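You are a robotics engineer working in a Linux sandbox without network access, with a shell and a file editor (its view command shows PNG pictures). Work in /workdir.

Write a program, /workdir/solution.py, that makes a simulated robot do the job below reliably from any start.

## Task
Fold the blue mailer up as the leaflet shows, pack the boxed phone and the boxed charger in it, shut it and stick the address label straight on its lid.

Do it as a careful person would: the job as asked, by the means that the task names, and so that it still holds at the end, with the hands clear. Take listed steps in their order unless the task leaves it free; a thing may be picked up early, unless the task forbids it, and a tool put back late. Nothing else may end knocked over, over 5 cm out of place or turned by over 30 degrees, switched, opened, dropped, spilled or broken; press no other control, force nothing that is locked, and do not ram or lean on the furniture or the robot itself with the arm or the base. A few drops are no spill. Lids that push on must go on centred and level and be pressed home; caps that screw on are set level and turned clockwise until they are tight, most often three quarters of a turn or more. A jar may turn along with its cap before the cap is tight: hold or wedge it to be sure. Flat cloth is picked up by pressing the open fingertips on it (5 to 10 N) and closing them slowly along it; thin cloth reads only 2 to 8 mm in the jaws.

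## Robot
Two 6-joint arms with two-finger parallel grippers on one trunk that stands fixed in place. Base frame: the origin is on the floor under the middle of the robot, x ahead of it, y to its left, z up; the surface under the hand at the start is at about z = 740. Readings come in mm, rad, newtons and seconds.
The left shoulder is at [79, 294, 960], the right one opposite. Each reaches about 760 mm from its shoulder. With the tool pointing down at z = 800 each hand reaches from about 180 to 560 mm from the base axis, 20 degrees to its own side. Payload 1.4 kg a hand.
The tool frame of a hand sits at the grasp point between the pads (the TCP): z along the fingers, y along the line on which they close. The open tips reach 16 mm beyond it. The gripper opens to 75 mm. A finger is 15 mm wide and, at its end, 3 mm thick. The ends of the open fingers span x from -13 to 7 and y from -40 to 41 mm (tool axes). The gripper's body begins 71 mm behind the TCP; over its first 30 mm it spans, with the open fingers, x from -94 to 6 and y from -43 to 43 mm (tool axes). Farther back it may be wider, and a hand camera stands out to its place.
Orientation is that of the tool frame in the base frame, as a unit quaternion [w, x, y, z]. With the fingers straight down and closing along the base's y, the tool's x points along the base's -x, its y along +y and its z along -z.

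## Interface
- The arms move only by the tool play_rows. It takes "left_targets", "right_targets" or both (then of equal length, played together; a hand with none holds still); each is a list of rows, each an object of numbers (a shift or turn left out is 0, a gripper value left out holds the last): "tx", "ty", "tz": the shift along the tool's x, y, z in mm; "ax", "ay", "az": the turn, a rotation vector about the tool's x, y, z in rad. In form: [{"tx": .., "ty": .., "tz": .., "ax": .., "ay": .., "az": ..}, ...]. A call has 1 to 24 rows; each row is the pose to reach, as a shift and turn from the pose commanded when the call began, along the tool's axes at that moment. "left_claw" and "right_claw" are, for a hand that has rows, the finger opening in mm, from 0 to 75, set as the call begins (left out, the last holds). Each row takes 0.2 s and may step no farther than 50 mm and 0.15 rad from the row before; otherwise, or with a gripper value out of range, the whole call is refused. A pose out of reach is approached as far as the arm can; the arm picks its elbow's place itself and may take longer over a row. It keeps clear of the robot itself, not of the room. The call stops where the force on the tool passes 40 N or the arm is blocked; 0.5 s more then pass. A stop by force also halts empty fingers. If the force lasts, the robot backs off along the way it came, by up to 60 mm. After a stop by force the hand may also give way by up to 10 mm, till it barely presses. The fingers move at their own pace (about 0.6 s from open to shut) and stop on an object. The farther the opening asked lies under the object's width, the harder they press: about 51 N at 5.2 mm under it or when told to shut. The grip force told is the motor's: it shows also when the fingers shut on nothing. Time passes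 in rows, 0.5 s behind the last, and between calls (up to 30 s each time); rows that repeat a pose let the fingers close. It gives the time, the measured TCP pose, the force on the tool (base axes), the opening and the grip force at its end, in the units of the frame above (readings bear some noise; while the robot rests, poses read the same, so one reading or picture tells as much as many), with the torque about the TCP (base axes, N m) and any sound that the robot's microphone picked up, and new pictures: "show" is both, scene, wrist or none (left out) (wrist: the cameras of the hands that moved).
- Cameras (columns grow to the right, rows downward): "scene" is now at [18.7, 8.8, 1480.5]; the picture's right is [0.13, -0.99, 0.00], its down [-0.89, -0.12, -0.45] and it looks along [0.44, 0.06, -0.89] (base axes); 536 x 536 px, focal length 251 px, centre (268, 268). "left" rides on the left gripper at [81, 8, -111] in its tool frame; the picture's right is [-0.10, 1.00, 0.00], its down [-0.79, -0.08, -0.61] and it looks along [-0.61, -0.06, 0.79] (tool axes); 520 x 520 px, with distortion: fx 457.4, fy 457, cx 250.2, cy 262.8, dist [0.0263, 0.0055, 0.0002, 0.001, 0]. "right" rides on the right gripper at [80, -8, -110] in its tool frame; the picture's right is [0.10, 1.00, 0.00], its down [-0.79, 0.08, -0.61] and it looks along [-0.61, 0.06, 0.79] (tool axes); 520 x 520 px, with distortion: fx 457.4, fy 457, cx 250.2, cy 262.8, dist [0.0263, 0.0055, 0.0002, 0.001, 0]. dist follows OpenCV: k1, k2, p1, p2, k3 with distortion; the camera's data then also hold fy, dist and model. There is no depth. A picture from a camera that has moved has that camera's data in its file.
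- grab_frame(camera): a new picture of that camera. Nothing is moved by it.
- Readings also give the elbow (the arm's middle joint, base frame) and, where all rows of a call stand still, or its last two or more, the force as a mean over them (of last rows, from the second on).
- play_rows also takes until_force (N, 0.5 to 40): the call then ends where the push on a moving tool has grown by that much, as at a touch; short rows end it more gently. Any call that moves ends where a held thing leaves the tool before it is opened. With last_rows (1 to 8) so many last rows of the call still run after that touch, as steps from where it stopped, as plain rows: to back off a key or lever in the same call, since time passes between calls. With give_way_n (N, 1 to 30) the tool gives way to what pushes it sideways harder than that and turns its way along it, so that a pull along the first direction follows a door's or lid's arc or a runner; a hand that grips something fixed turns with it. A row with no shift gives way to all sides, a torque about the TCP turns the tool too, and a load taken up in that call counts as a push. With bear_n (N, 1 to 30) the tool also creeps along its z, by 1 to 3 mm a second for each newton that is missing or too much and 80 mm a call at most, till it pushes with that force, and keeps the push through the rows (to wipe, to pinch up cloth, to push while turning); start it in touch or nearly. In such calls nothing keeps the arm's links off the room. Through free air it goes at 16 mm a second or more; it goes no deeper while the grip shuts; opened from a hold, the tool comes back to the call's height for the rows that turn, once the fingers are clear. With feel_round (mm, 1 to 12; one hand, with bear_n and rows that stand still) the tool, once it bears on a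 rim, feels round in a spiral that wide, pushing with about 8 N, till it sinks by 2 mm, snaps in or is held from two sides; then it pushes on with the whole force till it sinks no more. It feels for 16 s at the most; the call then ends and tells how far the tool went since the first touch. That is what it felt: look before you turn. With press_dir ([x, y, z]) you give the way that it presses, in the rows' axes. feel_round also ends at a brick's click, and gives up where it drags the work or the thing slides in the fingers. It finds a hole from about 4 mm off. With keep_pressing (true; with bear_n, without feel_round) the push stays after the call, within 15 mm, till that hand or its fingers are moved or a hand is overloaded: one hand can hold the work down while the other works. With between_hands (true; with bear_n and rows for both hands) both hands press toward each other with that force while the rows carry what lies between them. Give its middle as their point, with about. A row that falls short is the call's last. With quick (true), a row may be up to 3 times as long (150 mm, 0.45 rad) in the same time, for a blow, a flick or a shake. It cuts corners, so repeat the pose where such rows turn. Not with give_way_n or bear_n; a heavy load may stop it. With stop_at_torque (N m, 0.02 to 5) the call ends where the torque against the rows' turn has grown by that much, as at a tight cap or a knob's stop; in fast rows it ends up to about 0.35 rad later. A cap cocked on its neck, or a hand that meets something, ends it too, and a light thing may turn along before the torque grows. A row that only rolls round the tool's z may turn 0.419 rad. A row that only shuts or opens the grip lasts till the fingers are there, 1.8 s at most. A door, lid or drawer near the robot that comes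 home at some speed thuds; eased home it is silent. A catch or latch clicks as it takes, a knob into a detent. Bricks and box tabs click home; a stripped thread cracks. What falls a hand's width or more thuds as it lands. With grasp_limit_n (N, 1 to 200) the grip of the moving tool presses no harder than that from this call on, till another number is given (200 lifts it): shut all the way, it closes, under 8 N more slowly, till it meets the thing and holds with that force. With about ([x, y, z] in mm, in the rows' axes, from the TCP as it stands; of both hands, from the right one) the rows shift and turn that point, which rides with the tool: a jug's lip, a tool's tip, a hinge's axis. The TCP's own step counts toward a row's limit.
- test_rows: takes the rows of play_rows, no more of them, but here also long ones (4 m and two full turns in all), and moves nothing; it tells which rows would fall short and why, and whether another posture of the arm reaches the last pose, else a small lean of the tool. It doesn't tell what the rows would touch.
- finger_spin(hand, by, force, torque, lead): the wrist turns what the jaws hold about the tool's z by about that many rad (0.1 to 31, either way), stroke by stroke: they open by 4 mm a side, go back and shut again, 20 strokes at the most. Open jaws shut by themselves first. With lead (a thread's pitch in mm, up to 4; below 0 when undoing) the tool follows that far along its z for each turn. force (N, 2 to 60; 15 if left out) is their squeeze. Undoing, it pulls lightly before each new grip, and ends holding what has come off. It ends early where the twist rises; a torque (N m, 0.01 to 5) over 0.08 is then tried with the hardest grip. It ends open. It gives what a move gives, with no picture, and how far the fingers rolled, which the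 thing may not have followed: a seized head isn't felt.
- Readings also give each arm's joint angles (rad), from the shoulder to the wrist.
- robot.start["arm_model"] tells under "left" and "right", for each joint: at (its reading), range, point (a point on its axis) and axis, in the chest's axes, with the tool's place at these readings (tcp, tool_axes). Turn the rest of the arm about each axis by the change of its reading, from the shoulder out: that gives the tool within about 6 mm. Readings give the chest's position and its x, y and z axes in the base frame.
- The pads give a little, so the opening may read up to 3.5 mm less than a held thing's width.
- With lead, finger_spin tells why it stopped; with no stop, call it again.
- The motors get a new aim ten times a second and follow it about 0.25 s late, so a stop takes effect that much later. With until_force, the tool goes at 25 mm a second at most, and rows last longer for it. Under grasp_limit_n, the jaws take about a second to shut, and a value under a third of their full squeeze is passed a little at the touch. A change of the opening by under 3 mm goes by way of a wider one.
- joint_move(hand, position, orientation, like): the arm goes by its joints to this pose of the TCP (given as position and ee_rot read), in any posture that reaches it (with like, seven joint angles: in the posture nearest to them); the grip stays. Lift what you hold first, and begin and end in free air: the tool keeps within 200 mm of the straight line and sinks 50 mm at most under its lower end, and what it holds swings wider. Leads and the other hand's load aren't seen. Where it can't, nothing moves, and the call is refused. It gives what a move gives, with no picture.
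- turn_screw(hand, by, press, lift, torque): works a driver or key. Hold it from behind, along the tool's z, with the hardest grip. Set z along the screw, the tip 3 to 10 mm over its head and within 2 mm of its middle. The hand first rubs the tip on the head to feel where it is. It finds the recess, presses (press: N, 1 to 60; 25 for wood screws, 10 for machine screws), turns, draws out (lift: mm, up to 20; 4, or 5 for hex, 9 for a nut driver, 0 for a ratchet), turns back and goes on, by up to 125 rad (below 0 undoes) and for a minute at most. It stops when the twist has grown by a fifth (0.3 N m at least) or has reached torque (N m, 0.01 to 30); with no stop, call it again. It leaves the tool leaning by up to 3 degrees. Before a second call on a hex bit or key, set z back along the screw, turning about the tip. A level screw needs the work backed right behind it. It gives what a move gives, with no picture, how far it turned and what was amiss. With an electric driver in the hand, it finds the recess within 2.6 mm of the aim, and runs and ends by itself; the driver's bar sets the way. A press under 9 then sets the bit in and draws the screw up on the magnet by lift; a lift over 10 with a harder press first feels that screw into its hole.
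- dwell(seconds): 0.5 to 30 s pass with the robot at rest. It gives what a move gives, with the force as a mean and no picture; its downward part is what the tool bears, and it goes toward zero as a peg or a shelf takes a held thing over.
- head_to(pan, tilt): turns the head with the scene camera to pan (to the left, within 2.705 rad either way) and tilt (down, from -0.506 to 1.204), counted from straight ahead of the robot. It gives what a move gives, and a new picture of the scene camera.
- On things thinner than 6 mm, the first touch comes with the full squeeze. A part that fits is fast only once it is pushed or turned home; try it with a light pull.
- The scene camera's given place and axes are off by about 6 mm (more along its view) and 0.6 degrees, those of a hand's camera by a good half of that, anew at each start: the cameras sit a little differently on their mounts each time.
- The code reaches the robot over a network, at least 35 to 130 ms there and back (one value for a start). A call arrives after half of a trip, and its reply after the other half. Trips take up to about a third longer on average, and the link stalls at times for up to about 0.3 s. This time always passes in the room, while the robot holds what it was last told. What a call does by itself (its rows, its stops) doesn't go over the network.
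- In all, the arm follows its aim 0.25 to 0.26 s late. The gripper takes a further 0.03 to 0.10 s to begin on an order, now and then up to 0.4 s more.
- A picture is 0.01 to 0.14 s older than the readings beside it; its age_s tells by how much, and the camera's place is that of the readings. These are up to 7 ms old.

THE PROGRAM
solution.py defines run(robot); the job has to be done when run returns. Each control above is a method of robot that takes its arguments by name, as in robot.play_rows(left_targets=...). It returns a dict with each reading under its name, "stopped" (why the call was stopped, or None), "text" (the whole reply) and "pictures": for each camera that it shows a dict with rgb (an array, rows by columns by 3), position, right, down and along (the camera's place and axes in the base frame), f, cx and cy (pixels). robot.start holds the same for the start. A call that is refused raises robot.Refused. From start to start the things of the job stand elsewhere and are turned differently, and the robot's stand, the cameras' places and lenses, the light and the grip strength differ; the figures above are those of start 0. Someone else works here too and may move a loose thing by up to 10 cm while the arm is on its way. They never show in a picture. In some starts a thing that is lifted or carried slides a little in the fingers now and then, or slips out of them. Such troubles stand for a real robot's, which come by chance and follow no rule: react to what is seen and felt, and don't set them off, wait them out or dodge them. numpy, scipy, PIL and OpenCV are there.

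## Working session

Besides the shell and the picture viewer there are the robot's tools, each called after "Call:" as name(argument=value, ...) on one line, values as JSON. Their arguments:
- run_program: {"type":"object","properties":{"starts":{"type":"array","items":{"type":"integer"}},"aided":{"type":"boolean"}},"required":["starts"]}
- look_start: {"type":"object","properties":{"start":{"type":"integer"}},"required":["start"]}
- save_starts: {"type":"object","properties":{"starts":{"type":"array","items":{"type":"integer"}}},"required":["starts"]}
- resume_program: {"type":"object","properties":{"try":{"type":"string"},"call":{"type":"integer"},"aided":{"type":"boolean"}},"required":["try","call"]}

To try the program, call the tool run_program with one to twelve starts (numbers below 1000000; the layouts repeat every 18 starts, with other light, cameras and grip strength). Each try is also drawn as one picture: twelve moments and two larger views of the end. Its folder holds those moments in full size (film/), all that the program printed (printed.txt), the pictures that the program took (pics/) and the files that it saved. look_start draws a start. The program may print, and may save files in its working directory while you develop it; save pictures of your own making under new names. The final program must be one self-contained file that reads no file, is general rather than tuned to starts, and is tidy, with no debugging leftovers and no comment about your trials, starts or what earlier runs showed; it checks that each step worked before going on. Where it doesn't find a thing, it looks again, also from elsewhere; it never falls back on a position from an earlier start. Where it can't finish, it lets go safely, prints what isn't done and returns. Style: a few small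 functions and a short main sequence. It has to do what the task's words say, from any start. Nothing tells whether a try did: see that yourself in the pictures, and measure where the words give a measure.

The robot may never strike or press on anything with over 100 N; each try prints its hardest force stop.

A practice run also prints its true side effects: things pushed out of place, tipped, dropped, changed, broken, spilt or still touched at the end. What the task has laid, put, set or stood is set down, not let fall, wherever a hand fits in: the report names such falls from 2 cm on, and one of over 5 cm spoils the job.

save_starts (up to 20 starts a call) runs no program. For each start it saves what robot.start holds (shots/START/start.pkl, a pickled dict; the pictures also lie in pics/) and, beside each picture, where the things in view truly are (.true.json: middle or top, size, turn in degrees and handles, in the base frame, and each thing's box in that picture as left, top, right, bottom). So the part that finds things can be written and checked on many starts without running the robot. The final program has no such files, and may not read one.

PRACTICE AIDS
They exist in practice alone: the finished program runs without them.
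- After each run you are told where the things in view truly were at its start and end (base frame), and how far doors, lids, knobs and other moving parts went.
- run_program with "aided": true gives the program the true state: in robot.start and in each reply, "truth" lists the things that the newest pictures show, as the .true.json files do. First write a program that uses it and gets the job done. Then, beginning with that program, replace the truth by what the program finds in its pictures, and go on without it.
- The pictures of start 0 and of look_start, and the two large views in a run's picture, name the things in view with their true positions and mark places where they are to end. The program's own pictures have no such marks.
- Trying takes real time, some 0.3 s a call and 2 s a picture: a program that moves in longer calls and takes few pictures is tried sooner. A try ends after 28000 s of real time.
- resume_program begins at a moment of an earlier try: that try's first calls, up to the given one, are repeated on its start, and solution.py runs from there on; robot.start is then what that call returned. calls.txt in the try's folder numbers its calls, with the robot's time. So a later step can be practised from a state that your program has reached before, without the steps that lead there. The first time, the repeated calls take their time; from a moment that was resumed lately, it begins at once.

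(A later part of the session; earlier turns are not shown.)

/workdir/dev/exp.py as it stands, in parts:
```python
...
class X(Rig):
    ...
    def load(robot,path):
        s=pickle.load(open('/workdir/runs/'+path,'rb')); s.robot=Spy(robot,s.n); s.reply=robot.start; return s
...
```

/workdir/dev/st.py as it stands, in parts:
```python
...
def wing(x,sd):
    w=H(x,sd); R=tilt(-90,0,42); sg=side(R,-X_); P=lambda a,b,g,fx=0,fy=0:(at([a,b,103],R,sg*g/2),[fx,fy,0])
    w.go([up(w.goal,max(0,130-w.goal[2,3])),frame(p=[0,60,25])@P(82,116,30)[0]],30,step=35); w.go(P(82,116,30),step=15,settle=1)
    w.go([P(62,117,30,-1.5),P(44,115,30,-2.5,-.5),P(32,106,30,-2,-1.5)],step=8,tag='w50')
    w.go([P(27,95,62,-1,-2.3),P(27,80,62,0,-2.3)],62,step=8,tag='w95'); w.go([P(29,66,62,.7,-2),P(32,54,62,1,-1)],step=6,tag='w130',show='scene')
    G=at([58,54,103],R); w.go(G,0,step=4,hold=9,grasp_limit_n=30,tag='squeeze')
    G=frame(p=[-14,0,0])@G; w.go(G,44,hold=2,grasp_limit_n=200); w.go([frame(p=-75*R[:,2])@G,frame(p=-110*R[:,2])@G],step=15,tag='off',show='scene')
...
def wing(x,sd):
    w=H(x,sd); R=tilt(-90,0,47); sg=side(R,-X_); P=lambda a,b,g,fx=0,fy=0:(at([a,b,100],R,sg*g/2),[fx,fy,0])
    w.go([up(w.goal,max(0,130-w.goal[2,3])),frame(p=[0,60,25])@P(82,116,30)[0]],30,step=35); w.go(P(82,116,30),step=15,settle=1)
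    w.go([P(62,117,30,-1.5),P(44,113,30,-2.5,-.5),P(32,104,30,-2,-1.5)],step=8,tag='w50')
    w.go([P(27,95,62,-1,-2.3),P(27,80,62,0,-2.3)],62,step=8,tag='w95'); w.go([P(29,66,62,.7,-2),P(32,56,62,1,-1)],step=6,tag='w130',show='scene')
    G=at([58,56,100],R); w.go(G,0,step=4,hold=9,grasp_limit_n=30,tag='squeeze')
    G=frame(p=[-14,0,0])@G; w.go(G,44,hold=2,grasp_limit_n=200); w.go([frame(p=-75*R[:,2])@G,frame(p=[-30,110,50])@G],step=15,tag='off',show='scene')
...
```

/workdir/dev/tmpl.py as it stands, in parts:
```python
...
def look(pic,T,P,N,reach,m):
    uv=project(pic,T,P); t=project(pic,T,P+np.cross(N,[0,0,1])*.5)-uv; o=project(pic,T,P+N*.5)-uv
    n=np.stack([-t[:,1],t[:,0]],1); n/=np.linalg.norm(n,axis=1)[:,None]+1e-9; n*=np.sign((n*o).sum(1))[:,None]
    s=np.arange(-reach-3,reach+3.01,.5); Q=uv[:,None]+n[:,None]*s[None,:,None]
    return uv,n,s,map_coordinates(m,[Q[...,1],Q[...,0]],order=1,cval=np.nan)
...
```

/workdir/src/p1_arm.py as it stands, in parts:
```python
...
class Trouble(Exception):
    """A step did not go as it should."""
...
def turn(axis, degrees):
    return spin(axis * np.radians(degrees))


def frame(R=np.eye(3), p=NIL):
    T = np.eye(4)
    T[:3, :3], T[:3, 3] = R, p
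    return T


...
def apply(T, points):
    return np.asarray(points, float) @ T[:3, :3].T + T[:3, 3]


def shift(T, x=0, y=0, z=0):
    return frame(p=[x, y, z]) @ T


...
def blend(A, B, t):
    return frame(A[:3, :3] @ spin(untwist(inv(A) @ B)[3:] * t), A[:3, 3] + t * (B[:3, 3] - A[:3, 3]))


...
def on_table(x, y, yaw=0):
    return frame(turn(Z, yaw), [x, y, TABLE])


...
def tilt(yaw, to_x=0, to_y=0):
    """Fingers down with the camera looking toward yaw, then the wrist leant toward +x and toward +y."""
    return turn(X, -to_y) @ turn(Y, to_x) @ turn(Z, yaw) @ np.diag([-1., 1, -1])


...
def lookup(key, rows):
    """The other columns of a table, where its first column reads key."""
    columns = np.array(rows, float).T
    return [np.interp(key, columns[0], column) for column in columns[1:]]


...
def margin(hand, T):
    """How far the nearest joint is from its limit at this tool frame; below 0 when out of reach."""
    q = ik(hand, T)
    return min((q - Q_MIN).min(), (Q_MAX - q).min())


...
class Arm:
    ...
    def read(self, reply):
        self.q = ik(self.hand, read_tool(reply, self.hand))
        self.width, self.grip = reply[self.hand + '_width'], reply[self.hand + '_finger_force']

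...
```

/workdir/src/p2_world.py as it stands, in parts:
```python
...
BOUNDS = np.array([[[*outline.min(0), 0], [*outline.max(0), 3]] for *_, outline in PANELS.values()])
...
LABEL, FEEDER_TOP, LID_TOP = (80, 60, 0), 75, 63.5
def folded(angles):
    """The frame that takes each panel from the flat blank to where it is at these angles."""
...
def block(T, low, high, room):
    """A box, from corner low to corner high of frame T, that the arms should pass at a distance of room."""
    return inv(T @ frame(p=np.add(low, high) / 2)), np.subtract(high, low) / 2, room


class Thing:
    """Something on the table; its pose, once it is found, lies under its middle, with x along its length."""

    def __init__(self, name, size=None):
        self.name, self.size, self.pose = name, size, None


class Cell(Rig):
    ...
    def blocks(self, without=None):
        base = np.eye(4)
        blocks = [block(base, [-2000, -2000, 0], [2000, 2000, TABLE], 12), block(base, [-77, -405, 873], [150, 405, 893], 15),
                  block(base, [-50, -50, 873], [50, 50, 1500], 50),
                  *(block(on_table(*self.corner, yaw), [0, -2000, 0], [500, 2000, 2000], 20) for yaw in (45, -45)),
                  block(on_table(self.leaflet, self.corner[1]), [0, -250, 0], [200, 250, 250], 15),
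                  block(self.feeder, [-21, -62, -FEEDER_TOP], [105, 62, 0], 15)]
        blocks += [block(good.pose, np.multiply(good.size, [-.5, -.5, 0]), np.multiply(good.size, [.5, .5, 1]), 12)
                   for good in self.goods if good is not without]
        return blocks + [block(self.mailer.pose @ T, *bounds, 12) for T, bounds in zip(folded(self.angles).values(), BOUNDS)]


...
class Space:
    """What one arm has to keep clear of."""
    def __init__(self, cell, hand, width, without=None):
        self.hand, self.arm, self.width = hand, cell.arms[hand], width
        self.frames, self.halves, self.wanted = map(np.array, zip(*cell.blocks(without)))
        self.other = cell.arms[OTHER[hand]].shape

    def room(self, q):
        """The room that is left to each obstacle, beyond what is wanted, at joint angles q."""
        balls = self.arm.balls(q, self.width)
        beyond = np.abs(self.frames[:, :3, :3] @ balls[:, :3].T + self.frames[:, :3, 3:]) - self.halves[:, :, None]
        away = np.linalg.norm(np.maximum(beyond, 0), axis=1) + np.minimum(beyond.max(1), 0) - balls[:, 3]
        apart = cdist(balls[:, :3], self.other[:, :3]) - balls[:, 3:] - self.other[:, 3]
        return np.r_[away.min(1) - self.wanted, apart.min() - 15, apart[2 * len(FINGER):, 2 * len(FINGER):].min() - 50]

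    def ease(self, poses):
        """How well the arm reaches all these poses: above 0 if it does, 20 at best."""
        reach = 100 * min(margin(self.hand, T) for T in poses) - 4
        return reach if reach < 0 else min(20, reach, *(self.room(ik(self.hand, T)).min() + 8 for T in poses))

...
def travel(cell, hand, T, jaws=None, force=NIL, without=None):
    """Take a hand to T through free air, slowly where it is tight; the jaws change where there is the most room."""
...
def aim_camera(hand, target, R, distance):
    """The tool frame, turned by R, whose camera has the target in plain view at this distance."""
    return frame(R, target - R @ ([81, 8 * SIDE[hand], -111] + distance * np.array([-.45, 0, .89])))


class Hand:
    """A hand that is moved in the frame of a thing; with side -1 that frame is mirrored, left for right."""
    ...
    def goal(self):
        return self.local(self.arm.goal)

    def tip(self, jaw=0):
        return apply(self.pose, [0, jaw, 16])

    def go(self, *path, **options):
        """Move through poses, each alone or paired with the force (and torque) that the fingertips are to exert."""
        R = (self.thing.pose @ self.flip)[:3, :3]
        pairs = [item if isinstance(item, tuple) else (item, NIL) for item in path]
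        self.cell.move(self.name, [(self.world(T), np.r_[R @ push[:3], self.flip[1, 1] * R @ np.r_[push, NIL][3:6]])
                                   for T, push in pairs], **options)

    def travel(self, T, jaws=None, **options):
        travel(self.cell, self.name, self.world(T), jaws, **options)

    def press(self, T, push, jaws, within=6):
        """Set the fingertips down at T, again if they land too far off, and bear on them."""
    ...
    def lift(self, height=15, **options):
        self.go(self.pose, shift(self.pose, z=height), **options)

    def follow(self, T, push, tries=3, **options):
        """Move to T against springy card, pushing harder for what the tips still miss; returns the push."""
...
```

```bash
cd /workdir && cat > src/p4_fold.py <<'E'


# ---------------------------------------------------------------- holding and sliding

# Where one hand pins the mailer while the other works on its left: point, turn of the hand, jaws, wrench.
HOLDS = {'far wall': ([0, -205, 3], tilt(90, 0, -30), 70, [0, 0, -22, 0, 264, 0]),
         'base': ([-12, -40, 4], tilt(0, -20, -10), 0, [0, 0, -20]),
         'goods': ([-8, -18, 42], tilt(0, -35, -7), 0, [0, 0, -20]),
         'wall': ([-4, -87.5, 66], tilt(0, -5, -33), 0, [0, 0, -24])}


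def hold(cell, side, spot):
    """Pin the mailer with the hand of the other side, and return the hand of this side for the work."""
    if cell.held != (HAND[-side], spot):
        release(cell)
        point, R, jaws, push = HOLDS[spot]
        holder = Hand(cell, HAND[-side], side)
        approach(holder, shift(at(point, R), z=25), jaws)
        holder.press(at(point, R), push, jaws)
        cell.held = holder.name, spot
    return Hand(cell, HAND[side], side)


def release(cell):
    if cell.held:
        hand, cell.held = cell.held[0], None
        Hand(cell, hand).lift()
        stand_by(cell, hand)


def two_tips(R, gape, first, second):
    """The wrench when the fingertip on the tool's +y side and the other one exert these forces."""
    return np.r_[np.add(first, second), np.cross(R[:, 1] * gape / 2, np.subtract(first, second))]


def slide(cell, thing, target, top, gape, press):
    """Drag a thing over the table to the pose target, with two fingertips on its top."""
    best = []
    for name in SIDE:
        space = Space(cell, name, gape, without=thing)
        for lean in (0, -15, 15, -30):
            for yaw in (0, 90, -90, 45, -45, 135, -135, 180):
                T = at([0, 0, top + abs(lean) / 10], turn(Z, yaw) @ tilt(0, lean))
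                ends = [shift(pose @ T, z=z) for pose in (thing.pose, target) for z in (25, 60)]
                best.append((min(space.ease(ends), 12) - abs(lean) / 10, name, T))
    _, name, T = max(best, key=lambda option: option[0])
    hand, D = Hand(cell, name, thing=thing), inv(thing.pose) @ target
    approach(hand, shift(T, z=25), gape)
    hand.press(T, -press * Z, gape)
    push = press * (.4 * D[:3, 3] / (np.linalg.norm(D[:3, 3]) + 3) - Z)
    hand.go((blend(T, D @ T, .1), push), (D @ T, push), step=10)
    hand.go((shift(D @ T, *(apply(D @ T, 16 * Z) - hand.tip())[:2]), push), step=4)
    hand.lift()
    thing.pose = target


# ---------------------------------------------------------------- front and back wall

def round_crease(crease, way, angle, along, off=0.):
    """The point so far along a panel that stands at this angle, and so far off its outer face."""
    c, s = np.cos(np.radians(angle)), np.sin(np.radians(angle))
    return crease + along * (c * way + s * Z) + off * (s * way - c * Z)


def bear_down(hand, way):
    """Press an overfolded wall on, so that it springs back no farther than upright."""
    for ahead, down in ((3.5, 8), (5.5, 14), (6, 18.5)):
        hand.go((at(hand.tip(), hand.goal[:3, :3]), [way * ahead, 0, -down]), step=7)


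def pry_front(cell):
    """One fingertip pins the base behind the crease while the other levers the front wall up by its edge."""
    def lever(point, lean, gape, pin=0, lift=0):
        R = tilt(-90, lean)
        return at(point, R, gape / 2), two_tips(R, 63, -(pin + lift) * Z, lift * turn(Y, lean) @ Z)

    def pivot():
        return np.r_[hand.tip(hand.arm.width / 2)[:2], 3]

    hand = Hand(cell, 'left')
    edge = np.array([-51.6 - 63 * np.cos(np.radians(cell.angles['front'])), 45, 3])
    T, push = lever(edge + 70.5 * X, -3.5, 75, 17, -6)
    approach(hand, shift(T, z=25), 75)
    hand.press(T, push, 75, within=2)
    hand.go(lever(edge + 59 * X, -3.5, 59, 17, -6), jaws=43, grip=20, hold=7)
    hand.go(lever(pivot(), 1, hand.arm.width, 15, 1), lever(pivot(), 14, hand.arm.width, 13, 8), step=4)
    point, gape = pivot(), hand.arm.width
    lean = 36 if gape > 49 else 14
    hand.go(lever(point, lean, gape, 11, 6.4), step=6)
    hand.go(lever(point + 2 * Z, lean, gape))
    hand.go(lever(point + 8 * Z, lean, 70), lever(point + 70 * Z, 20, 70), jaws=70, step=12)


# By the back wall's angle: the fingertip along it, to the left and off it; the hand's tilt; the push across, along and to the right.
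BACK_SWEEP = ((12, 178, 54, 20, 0, -20, 45, .1, 0, .2), (28, 178, 46, 20, 0, -18, 58, .8, 0, .7),
              (45, 178, 44, 15, 0, -8, 58, 1, 0, .5), (65, 178, 46, 10, 0, 0, 52, 1, 0, .2),
              (88, 170, 45, 7, 10, 5, 42, 1, .5, 0), (105, 145, 30, 6, 55, 14, 28, 1, 1, 0),
              (120, 90, 20, 5, 70, 18, 20, 1, 1.5, 0), (135, 58, 20, 5, 70, 12, 15, 1, 1.5, 0))


def behind_lid(angle, effort=1.):
    along, y, off, yaw, to_x, to_y, across, inward, right = lookup(angle, BACK_SWEEP)
    return (at(round_crease([51.6, y, 1.5], X, angle, along, off), tilt(yaw, to_x, to_y)),
            effort * (round_crease(NIL, X, angle, -inward, -400 / along * across) - right * Y))


def raise_back(cell):
    """Press on the started front wall, which rocks the lid off the table; reach under it and swing it up."""
    def rocker(x, lean, jaw, front, rear):
        R = turn(Y, lean) @ tilt(90, 0, -15)
        return at([x, 0, 3], R, jaw), two_tips(R, 74, -front * Z, -rear * Z)

    release(cell)
    holder, hand = Hand(cell, 'right'), Hand(cell, 'left')
    T, push = rocker(-99, -14, 37.5, 7, 0)
    approach(holder, shift(T, z=25), 75)
    holder.go(shift(T, z=25), settle=1)
    holder.go(T, (T, push), step=5)
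    hand.travel(at(round_crease([51.6, 105, 1.5], X, 12, 180, 28), tilt(0, -25, 30)), 0)
    hand.go(hand.goal, settle=1)
    hand.go(behind_lid(12, 0), step=12)
    holder.go(rocker(-99, -4, 37.5, 7, 2), rocker(-25, 6, -37.5, 0, 22), step=3)
    hand.go(*map(behind_lid, (28, 45, 65, 88)), step=12, hold=1)
    hand.go(behind_lid(65, .4), behind_lid(45, 0), behind_lid(35, 0), step=15)
    cell.angles['back'] = 39
    holder.lift()
    point, R, jaws, push = HOLDS['far wall']
    holder.press(at(point, R), push, jaws)
    cell.held = 'right', 'far wall'


def fold_front(cell):
    """Take the started front wall between the closing fingers, turn it in over the base and press it down."""
    def corner(point, lean, jaw=0):
        R = turn(Y, lean) @ tilt(-90, 0, 30)
        return at(point - 6 * R[:, 0], R, jaw)

    def fork(angle):
        lean = -3 * (90 - angle) / (90 - start)
        slant = np.radians(angle - lean)
        point = round_crease(crease, -X, angle, 63, 1.5) - depth * turn(Y, lean) @ Z
        return corner(point, lean, -min(gape - 8, (depth * np.cos(slant) + 3) / np.sin(slant)) / 2), [0, 0, -5, 0, 200, 0]

    hand, crease, start = hold(cell, 1, 'far wall'), np.array([-51.6, 10, 1.5]), np.clip(cell.angles['front'], 15, 80)
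    edge = round_crease(crease, -X, start, 63, 1.5)
    inner = round_crease(crease, -X, start, max(10, 63 - 22 / np.sin(np.radians(start))), -1.5)
    gape = inner[0] - edge[0] + 8
    depth = edge[2] - inner[2] - 2 + .05 * gape
    hand.press(corner(inner, -3, gape / 2), -5 * Z, gape)
    hand.go((fork(start)[0], -6 * Z), jaws=0, grip=25, hold=5)
    for angles in ((35, 45), (60, 75, 90)):
        hand.go(*[fork(max(angle, start)) for angle in angles], step=5.5)
    hand.go(*[(corner(round_crease(crease, -X, 90 + lean, 63 - depth), lean), [0, 0, -6, 0, 200, 0]) for lean in (10, 20, 36)],
            jaws=0, grip=50, step=8)
    hand.go((at(hand.tip(), corner(NIL, 28)[:3, :3], -12), [4, 0, -4.5]), jaws=25, step=6, hold=2)
    hand.go((at(hand.tip(-12), corner(NIL, 5)[:3, :3], -12), [4, 0, -6]), step=8)
    bear_down(hand, 1)
    hand.go(*[shift(hand.pose, x, 0, z) for x, z in ((0, 0), (-14, 14), (-38, 24), (-62, 28), (-58, 70))], step=12)


def fold_back(cell):
    """Swing the lid over the base and press the back wall down."""
    hand, start = hold(cell, 1, 'far wall'), min(cell.angles['back'], 85)
    hand.travel(shift(behind_lid(start - 6)[0], y=62), 0)
    hand.go(behind_lid(start - 6, 0), step=15)
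    hand.go(*[behind_lid(angle) for angle in (45, 65, 88, 105, 115) if angle > start], step=12)
    hand.go(behind_lid(120, .7), (behind_lid(135)[0], [-1.5, 0, -2.5]), step=7)
    bear_down(hand, -1)
    hand.go(hand.pose)
    hand.go(*[behind_lid(angle, 0) for angle in (135, 120, 105, 88)], shift(behind_lid(88)[0], 25), step=20)


# ---------------------------------------------------------------- ears and side walls

# By the ear's angle: how far back and how high the fingertip goes, the hand's tilt, and the push.
BACK_EAR = ((-32, 4, 15, 10, 12, 44, 0), (-15, 4, 15, 10, 12, 44, 0), (10, 0, 15, 10, 12, 44, 1.5), (45, 0, 17, 5, 5, 46, 1.5),
            (60, 0, 18, 8, -2, 45, 1.5), (90, 1, 20, 15, -15, 44, 1.5), (110, 2, 22, 28, -21, 43, 1.5),
            (125, 5, 22, 38, -25, 42, 1.5), (145, 8, 22, 36, -29, 43, 1.5), (160, 11, 22, 35, -31, 44, 1.5))


def fold_back_ear(cell, side):
    """Sweep the ear round with one fingertip, nearly onto its wall."""
    hand, path = hold(cell, side, 'base'), []
    for angle, back, z, yaw, to_x, to_y, push in BACK_EAR:
        R = turn(Z, angle)
        path.append((at([52.5 + back, 90, z] + R @ [7, 32, 0], tilt(yaw, to_x, to_y)), -push * R[:, 0]))
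    hand.travel(shift(path[0][0], 0, 35, 12), 0)
    hand.go(path[0], step=12, settle=1)
    hand.go(*path[1:6], step=8)
    hand.go(*path[6:], step=6)
    hand.go(*[shift(hand.goal, *offset) for offset in (NIL, (-25, -3, 8), (-45, 20, 40))], step=20)


def fold_front_ear(cell, side):
    """Sweep the ear round with the outer finger, then squeeze it flat against its wall."""
    hand = hold(cell, side, 'base')
    path = [(at([x, y, 23], tilt(-90, 0, to_y), -31 if False else 31), [push_x, push_y, 0]) for x, y, to_y, push_x, push_y in (
        (-82, 124, 25, 0, 0), (-60, 126, 25, 1, 0), (-38, 122, 25, 1.5, -.5), (-25, 112, 28, 1, -1.2), (-21, 97, 32, 0, -1.5),
        (-22, 80, 32, 0, -1.2), (-23, 64, 32, 0, -.5))]
    hand.travel(shift(path[0][0], 0, 25, 65), 62)
    hand.go(path[0], step=15, settle=1)
    hand.go(*path[1:5], step=8)
    hand.go(*path[5:], step=6)
    squeeze(hand, at([-50, 64, 23], tilt(-90, 0, 32)), 14, 25)
    hand.go(shift(hand.goal, z=60), step=20)


def squeeze(hand, T, back, grip):
    """Shut the jaws on a flap and its wall, and let the flap spring back toward x by back."""
    hand.go(T, jaws=0, grip=grip, step=4, hold=9)
    hand.go(shift(T, back), jaws=44, hold=2)


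def right_back_wall(cell, side):
    """Folding its ears pushes the back wall out; bring it upright by the lid's wing."""
    hand = hold(cell, side, 'base')
    T = at([56, 122, 118], tilt(0, 0, 15))
    hand.travel(shift(T, 40 + 2 * (85 - cell.angles['back']), 2), 0)
    hand.go((T, -1.5 * X), step=12)
    hand.go(shift(T, 16, 2), shift(T, 16, 40), step=20)


def chain_end(angle, under, x, to_x, to_y, inward, up):
    """A fingertip against the far edge of a side wall's three panels, when these stand at this angle."""
    return (at(round_crease([x, 93.2, 1.5], Y, angle, 129.5) + [0, 3.5, -under], tilt(0, to_x, to_y)),
            round_crease(NIL, Y, angle, -inward, -up))


def start_side(cell, side):
    """Lift the side's far edge off the table by the finger's friction, until its creases have given."""
    def edge(angle, inward, up):
        return chain_end(angle, 1.5, -20, 0, 5, inward, up)

    hand, T = hold(cell, side, 'base'), at([-20, 235, 0], tilt(0, 0, 5))
    hand.travel(shift(T, z=30), 0)
    hand.go(shift(T, z=6), step=12, settle=1)
    hand.go((shift(T, z=-1), -1.5 * Z), (edge(0, 0, 0)[0], [0, -2, -2]), (edge(0, 0, 0)[0], [0, -6, -2]), step=3)
    hand.go(edge(3, 6, .8), edge(10, 6, 1.2), edge(20, 6, 1.2), step=5)
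    hand.go(edge(32, 5, 1.2), edge(44, 5, 1.2), step=8)
    hand.go(edge(32, 2, .5), edge(22, 1, .3), edge(12, 0, 0), shift(edge(12, 0, 0)[0], y=16), step=12)


def astride_wall(y, z, to_y=0, jaw=0):
    return at([-16, y, z], tilt(0, -25, to_y), jaw)


def fold_side(cell, side):
    """Swing the outer wall upright, and roll the inner wall over it and down with the inner finger."""
    hand, path = hold(cell, side, 'base'), []
    for angle in (7, 15, 25, 35, 45, 55, 65, 75, 85, 92):
        under, to_x, inward, up = lookup(angle, ((7, 13, -8, 4, .8), (45, 13, -25, 2.5, 1.2), (65, 15, -25, 1, 1.2), (92, 26, -25, 0, 1.2)))
        path.append(chain_end(angle, under, -16, to_x, 10, inward, up))
    hand.travel(shift(path[0][0], 0, 14, 25), 0)
    hand.go(shift(path[0][0], y=10), step=12, settle=1)
    hand.go((path[0][0], path[0][1] * [1, 1, 0]), step=3)
    hand.go(*path[:5], step=10)
    hand.go(*path[5:], step=12)
    roll = [(astride_wall(y, z, to_y, -30), [0, push_y, push_z]) for y, z, to_y, push_y, push_z in (
        (70, 100, 15, -1.5, -.7), (58, 88, 15, -1.5, -1.5), (51, 70, 15, -1, -2.3), (50, 50, 10, 0, -2.3), (52, 32, 5, .5, -2))]
    hand.go(roll[0], jaws=60, step=8, hold=2)
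    hand.go(*roll[1:3], step=8)
    hand.go(*roll[3:], step=8)
    hand.go(astride_wall(84, 30), jaws=24, step=4, hold=1)
    seat_wall(hand)


def seat_wall(hand):
    """Pinch the doubled wall and drag its inner half down until the tab clicks into the base."""
    cell, T = hand.cell, astride_wall(90, 30)
    cell.heard = ''
    hand.go(T, jaws=7.5, step=4, hold=3)
    for _ in range(3):
        if 'click' in cell.heard:
            break
        hand.go(T, jaws=14, hold=2)
        hand.go(T, jaws=0, grip=18, hold=6)
        drag = -min(1.2 * hand.arm.grip + 2, 25) * Z
        hand.go((T, drag), (shift(T, z=-6), drag), step=3, hold=2)
        hand.go(hand.pose)
    hand.go(hand.pose, jaws=22, hold=1)
    hand.go(shift(T, -20, 0, 48), step=25)
    if 'click' in cell.heard:
        hand.press(at([-8, 90, 68], tilt(0, -22, 0)), -22 * Z, 0)
        hand.lift()


# ---------------------------------------------------------------- the lid

def fold_wing(cell, side):
    """Sweep the wing round with the rear finger, then squeeze it flat against the lid."""
    def sweep(angle):
        x, along, push = lookup(angle, ((-30, 62, 38, 0), (0, 54, 38, 1.2), (20, 45, 38, 2.2), (60, 45, 37, 2.2),
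                                        (100, 49, 36, 2.2), (140, 50, 34, 1.8)))
        swung = turn(Z, angle)
        return at([x, 82.5, 108] + swung @ [5, along, 0], R, -31), -push * swung[:, 0]

    hand, R = hold(cell, side, 'goods'), tilt(-90, 0, 50)
    hand.travel(shift(sweep(-28)[0], 0, 60, 25), 62)
    hand.go(sweep(-28)[0], step=15, settle=1)
    for angles in ((0, 15, 30), (45, 60), (80, 100), (120, 140)):
        hand.go(*map(sweep, angles), step=7)
    squeeze(hand, at([51, 58, 108], R), -14, 30)
    hand.go(hand.goal @ frame(p=-75 * Z), step=15)


def fold_tuck(cell):
    """Pinch the flap at the top of the upright lid and roll it forward."""
    def pinch(tuck, back, lid, push):
        T = folded({'back': back, 'lid': lid, 'tuck': tuck})['tuck'] @ at([249, -35, 1.5], R)
        return T, [push, 0, 0, 0, -150 * (push > 0), 0]

    hold(cell, -1, 'wall')
    hand, fingers = Hand(cell, 'right'), np.array([-1, 1, 0]) / np.sqrt(2)
    R, start = np.c_[np.cross(Z, fingers), Z, fingers], np.clip(cell.angles['tuck'], 0, 45)
    T = pinch(start, 87, 0, 0)[0]
    hand.travel(shift(T, 0, -60, 35), 50)
    hand.go(T, step=15, settle=1)
    hand.go(T, jaws=0, grip=45, hold=4)
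    hand.go(pinch(max(start, 20), 85, -2, .7), pinch(50, 83, -6, 1.5), step=8)
    hand.go(pinch(75, 83, -9, 2), pinch(98, 83, -12, 2), step=8)
    hand.go(pinch(75, 86, -3, 0), pinch(55, 90, 0, 0), step=10)
    hand.go(hand.goal, jaws=40, hold=2)
    hand.go(hand.goal @ frame(p=-50 * Z), step=15)


def shut_lid(cell):
    """Swing the lid down from behind, curl its flap in with the front finger, and steer the flap into the box."""
    def panels(lid, tuck=0):
        return folded({'back': 91, 'lid': lid - 1, 'tuck': tuck})

    def on_lid(lid, lean, gape, to_y=-27):
        return at(apply(panels(lid)['lid'], [198, 38, -1.5]), tilt(90, -lean, to_y), -gape / 2)

    def on_both(lid, tuck, along):
        span = apply(panels(lid)['lid'], [198, 38, -1.5]) - apply(panels(lid, tuck)['tuck'], [215 + along, 38, -.5])
        return on_lid(lid, np.degrees(np.arctan2(span[2], span[0])), np.linalg.norm(span)), np.linalg.norm(span)

    def shove(lid, force):
        return force * panels(lid)['lid'][:3, 2]

    hold(cell, -1, 'wall')
    hand, start = Hand(cell, 'right'), np.clip(cell.angles['lid'] + cell.angles['back'] - 90, 0, 50)
    hand.travel(on_lid(start - 24, 10, 0, -30), 0)
    hand.go(hand.goal, settle=1)
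    hand.go(*[(on_lid(lid, lean, 0), shove(lid, force)) for lid, lean, force in ((0, 8, 1), (15, 5, 2.5), (30, 0, 2.8), (40, -8, 2.5))
              if lid >= min(start, 40)], step=10)
    push = hand.follow(on_lid(40, -10, 28), shove(40, 1.5), tries=1, jaws=28)
    push = hand.follow(on_lid(40, -10, 54), push, jaws=54)
    for tuck, along in ((58, 42), (70, 41), (82, 40), (94, 39), (106, 38), (116, 36)):
        T, gape = on_both(42, tuck, along)
        push = hand.follow(T, push + .8 * panels(42, tuck)['tuck'][:3, 2], jaws=gape)
    for lid in (50, 58, 66):
        push = hand.follow(on_both(lid, 116, 36)[0], push)
    hand.go((on_lid(68, 30, 48), shove(68, 2.5) + 2 * X), jaws=48, step=8)
    hand.go((on_lid(70, 5, 60), shove(70, 3)), jaws=60, step=8)
    hand.go((on_lid(80, 0, 60), shove(80, 4)), (on_lid(90, -3, 60, -35), shove(90, 6)), step=6)
    hand.go((hand.goal, shove(90, 12)), step=4, hold=2)
    hand.lift(40)
E
sed -i 's/-31 if False else 31/31/' src/p4_fold.py
cat > src/p5_pack.py <<'E'


# ---------------------------------------------------------------- the goods

def footprint(good):
    """Balls that fill a boxed good, in its own frame."""
    length, width, height = good.size
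    return np.array([[x, y, height / 2, 16] for x in np.linspace(13 - length / 2, length / 2 - 13, 5) for y in (13 - width / 2, width / 2 - 13)])


def grasps(good):
    return [at([0, 0, 4 + abs(lean) / 10], turn(Z, yaw) @ tilt(0, lean)) for lean in (0, 10, -10, 20, -20) for yaw in (0, 180)]


def packed_pose(cell, good, T):
    """Where the good is to lie in the box when it is held by grasp T: the charger goes on top of the phone."""
    below = sum(other.size[2] for other in cell.goods[:cell.goods.index(good)])
    return cell.mailer.pose @ frame(turn(Z, -90 * np.sign(T[0, 0])), [-3, 0, 3 + below])


def best_grasp(cell, good, pose):
    """The ease and the tool frame of the best grasp of a good that lies at pose."""
    space = Space(cell, 'right', 75, without=good)
    space.other = space.other + 1000 * np.r_[Y, 0]
    return max(((min(space.ease([shift(pose @ T, z=z) for z in (20, 90)]), 10) - k / 4, T) for k, T in enumerate(grasps(good))),
               key=lambda option: option[0])


def free_spot(cell, good):
    """The nearest pose at which a good is out of the way of the work and easy to pick up; None if it lies so already."""
    def clear(blocks, pose):
        return clearance(blocks, np.c_[apply(pose, balls[:, :3]), balls[:, 3]]).min()

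    balls, about = footprint(good), stack(cell.blocks(without=good)[3:])
    work = stack([block(blend(cell.mailer.pose, cell.place, t) @ T, *bounds, 45)
                  for t in (0, .5, 1) for T, bounds in zip(folded(cell.angles).values(), BOUNDS)])
    here = min(clear(about, good.pose), 0) - 2
    steps = sorted(((x, y) for x in range(-300, 301, 30) for y in range(-300, 61, 30)), key=lambda step: np.hypot(*step))
    for x, y in steps:
        pose, spare = shift(good.pose, x, y), 10 * bool(x or y)
        if (clear(work, pose) > spare and pose[0, 3] > cell.front + 50 + spare and clear(about, pose) > 2 * spare - 5
                and all(clear(about, blend(good.pose, pose, t)) > here for t in np.arange(.1, 1, .1))
                and best_grasp(cell, good, pose)[0] > spare / 2):
            return pose if spare else None
    return None


def make_room(cell):
    """Slide the goods to where they are out of the way, the outermost first."""
    for good in sorted(cell.goods, key=lambda good: good.pose[1, 3]):
        spot = None if inside(cell, good) else free_spot(cell, good)
        if spot is not None:
            slide(cell, good, spot, good.size[2], 28, 7)
            for hand in SIDE:
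                stand_by(cell, hand)


def inside(cell, good):
    x, y, _ = apply(inv(cell.mailer.pose), good.pose[:3, 3])
    return abs(x) < 40 and abs(y) < 60 and cell.angles['front'] > 60


def pack(cell, good):
    """Pick a good up by its sides and set it down in the box."""
    release(cell)
    make_room(cell)
    hand = Hand(cell, 'right', thing=good)
    for _ in range(3):
        T = best_grasp(cell, good, good.pose)[1]
        hand.travel(aim_camera('right', 10 * Z, T[:3, :3], 240), 75)
        if find_closely(cell, good, 'right') < 15:
            break
    hand.travel(shift(T, z=30), 75)
    hand.go(T, step=10, settle=1)
    hand.go(T, jaws=0, grip=28, hold=5)
    if abs(hand.arm.width - good.size[1]) > 5:
        raise Trouble(f'the {good.name} is not in the fingers')
    weight, balls = good.size[0] / 60 * Z, footprint(good)
    hand.go((shift(T, z=25), weight), step=12)
    hand.arm.load = np.c_[apply(inv(T), balls[:, :3]), balls[:, 3]]
    good.pose = packed_pose(cell, good, T)
    hand.travel(shift(T, z=815 - good.pose[2, 3]), force=weight, without=good)
    hand.go((shift(T, z=10), weight), step=15, settle=1)
    hand.go((shift(T, z=-1), -2 * Z), step=3)
    hand.arm.load = balls[:0]
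    hand.go(T, jaws=good.size[1] + 9, hold=3)
    hand.go(shift(T, z=820 - good.pose[2, 3]), step=25)


# ---------------------------------------------------------------- the label

LABEL_SPOT, FREE = -21, 64      # how far left of the lid's middle the label goes; how much of it hangs from the fingers


def at_label(x, z, gape, yaw, lean):
    """The tool frame, in the label's frame, with the lower fingertip x beyond the label's near edge and z above it."""
    return at([x - LABEL[0] / 2, 0, z], tilt(yaw, -lean), np.sign(yaw) * gape / 2)


def over_lid(x, z, yaw, lean, gape=0):
    """The tool frame, in the mailer's frame, with the far fingertip x beyond the lid's middle and z above the lid."""
    return at([x, LABEL_SPOT, LID_TOP + z], tilt(yaw, -lean), -np.sign(yaw) * gape / 2)


def label_plan(cell):
    """The hand's yaw and lean for the label, and the nearest pose of the box at which the hand can lay it so."""
    space, options = Space(cell, 'left', 26, without=cell.label), []
    space.other = space.other - 1000 * np.r_[Y, 0]
    for yaw, lean in ((yaw, lean) for lean in (45, 38, 30) for yaw in (-90, 90)):
        pick = space.ease([cell.label.pose @ at_label(x, z, 26, yaw, lean) for x, z in ((-25, 40), (-12, -12), (45, 75))])
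        for y, turned in ((y, turned) for y in range(0, 181, 30) for turned in (0, -10, -20, -30)):
            pose = shift(cell.mailer.pose, y=y) @ frame(turn(Z, turned))
            lay = min(100 * margin('left', pose @ over_lid(*spot, yaw, angle)) - 4
                      for *spot, angle in ((-4, 80, lean), (-24, 5, lean), (-24, 5, -6), (0, 0, 0)))
            room = (np.linalg.norm((pose - cell.feeder)[:2, 3]) - 250) / 3
            cost = (45 - lean) / 4 + y / 60 + abs(turned) / 8 + 2 * bool(y or turned)
            options.append((min(pick, lay, room, 10) - cost, yaw, lean, pose))
    return max(options, key=lambda option: option[0])[1:]


def take_label(cell, yaw, lean):
    """Pinch the label by its overhang and peel it off the feeder."""
    def edge(x, z, gape=0):
        return at_label(x, z, gape, yaw, lean)

    hand = Hand(cell, 'left', thing=cell.label)
    for _ in range(3):
        hand.travel(aim_camera('left', -10 * X, tilt(yaw, -lean / 2), 210), 75)
        if find_closely(cell, cell.label, 'left') < 15:
            break
    hand.travel(edge(-25, 40, 26), 26)
    hand.go(edge(-12, -4, 26), step=15, settle=1)
    hand.go(edge(-5, -12, 26), edge(7, -12, 26), step=5, settle=1)
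    hand.go(edge(7, -7, 26), edge(10.5, 3, 26), step=4, settle=1)
    for gape in (14, 6, 0):
        hand.go(edge(10.5, 3, gape), jaws=gape, hold=3 * (gape == 0))
    hand.go(edge(14, 15), edge(24, 35), edge(34, 55), edge(45, 75), edge(40, 100), step=6)


def lay_label(cell, yaw, lean):
    """Touch the label's far end to the lid, lay the rest down behind it, and draw the fingers off it."""
    hand, slope = Hand(cell, 'left'), np.radians(92 - lean)
    x, z, end = LABEL[0] / 2 - FREE * np.cos(slope), FREE * np.sin(slope), LABEL[0] / 2 - FREE
    hand.arm.load = np.array([[side, 0, 16 + along, 14] for side in (-18, 18) for along in (10, 32, 54)], float)
    approach(hand, over_lid(x, z + 35, yaw, lean), None)
    hand.arm.load = hand.arm.load[:0]
    hand.go(over_lid(x, z + 8, yaw, lean), step=10, settle=1)
    hand.go(over_lid(x, z, yaw, lean), over_lid(end + 12.2, z - 10, yaw, lean), step=3)
    hand.go(over_lid(end + 7, 25, yaw, lean), over_lid(end + 4.5, 14, yaw, lean), step=3)
    hand.go(over_lid(end + 5, 14, yaw, 20), over_lid(end + 7, 14, yaw, -4), step=8)
    hand.go(over_lid(end + 7, 14, yaw, -6, 8), jaws=8)
    for gape in (18, 30, 42):
        hand.go((over_lid(end + 9, 0, yaw, -6, gape), [0, 0, -8, 0, 4 * gape, 0]), jaws=gape)
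    hand.lift(25)


def stick_label(cell):
    release(cell)
    yaw, lean, pose = label_plan(cell)
    if gap(pose, cell.mailer.pose) @ [1, 100] > 5:
        slide(cell, cell.mailer, pose, LID_TOP, 60, 9)
        look(cell)
    take_label(cell, yaw, lean)
    lay_label(cell, yaw, lean)
    smooth_label(cell, yaw)


def smooth_label(cell, yaw):
    """Press on the label's middle and open the jaws along it, track by track."""
    hand = Hand(cell, 'left')
    for y in (7, -7, 22, -22):
        T = shift(over_lid(0, 0, yaw, 0), y=y)
        hand.press(T, -11 * Z, 0)
        hand.go((T, -11 * Z), jaws=72, hold=3)
        hand.lift(25)
E
python3 - <<'E'
p='/workdir/src/p2_world.py'; s=open(p).read()
s=s.replace('''class Thing:''','''def stack(blocks):
    return [np.array(column) for column in zip(*blocks)]


def clearance(blocks, balls):
    """For each of the stacked blocks, how much more room the balls leave it than is wanted."""
    frames, halves, wanted = blocks
    beyond = np.abs(frames[:, :3, :3] @ balls[:, :3].T + frames[:, :3, 3:]) - halves[:, :, None]
    return (np.linalg.norm(np.maximum(beyond, 0), axis=1) + np.minimum(beyond.max(1), 0) - balls[:, 3]).min(1) - wanted


class Thing:''')
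s=s.replace("""        self.frames, self.halves, self.wanted = map(np.array, zip(*cell.blocks(without)))
        self.other = cell.arms[OTHER[hand]].shape
""","""        self.blocks, self.other = stack(cell.blocks(without)), cell.arms[OTHER[hand]].shape
""").replace("""        beyond = np.abs(self.frames[:, :3, :3] @ balls[:, :3].T + self.frames[:, :3, 3:]) - self.halves[:, :, None]
        away = np.linalg.norm(np.maximum(beyond, 0), axis=1) + np.minimum(beyond.max(1), 0) - balls[:, 3]
""","").replace("np.r_[away.min(1) - self.wanted,","np.r_[clearance(self.blocks, balls),")
s=s.replace("""for yaw in (45, -45)),
                  block(on_table(self.leaflet, self.corner[1]), [0, -250, 0], [200, 250, 250], 15),
                  block(self.feeder, [-21, -62, -FEEDER_TOP], [105, 62, 0], 15)]
""","""for yaw in (45, -45)),
                  block(on_table(self.leaflet, self.corner[1]), [0, -250, 0], [200, 250, 250], 15)]
        blocks += [block(self.feeder, [-21, -62, -FEEDER_TOP], [105, 62, 0], 15)] * (without is not self.label)
""")
open(p,'w').write(s)
E
```

```text
(no output)
```

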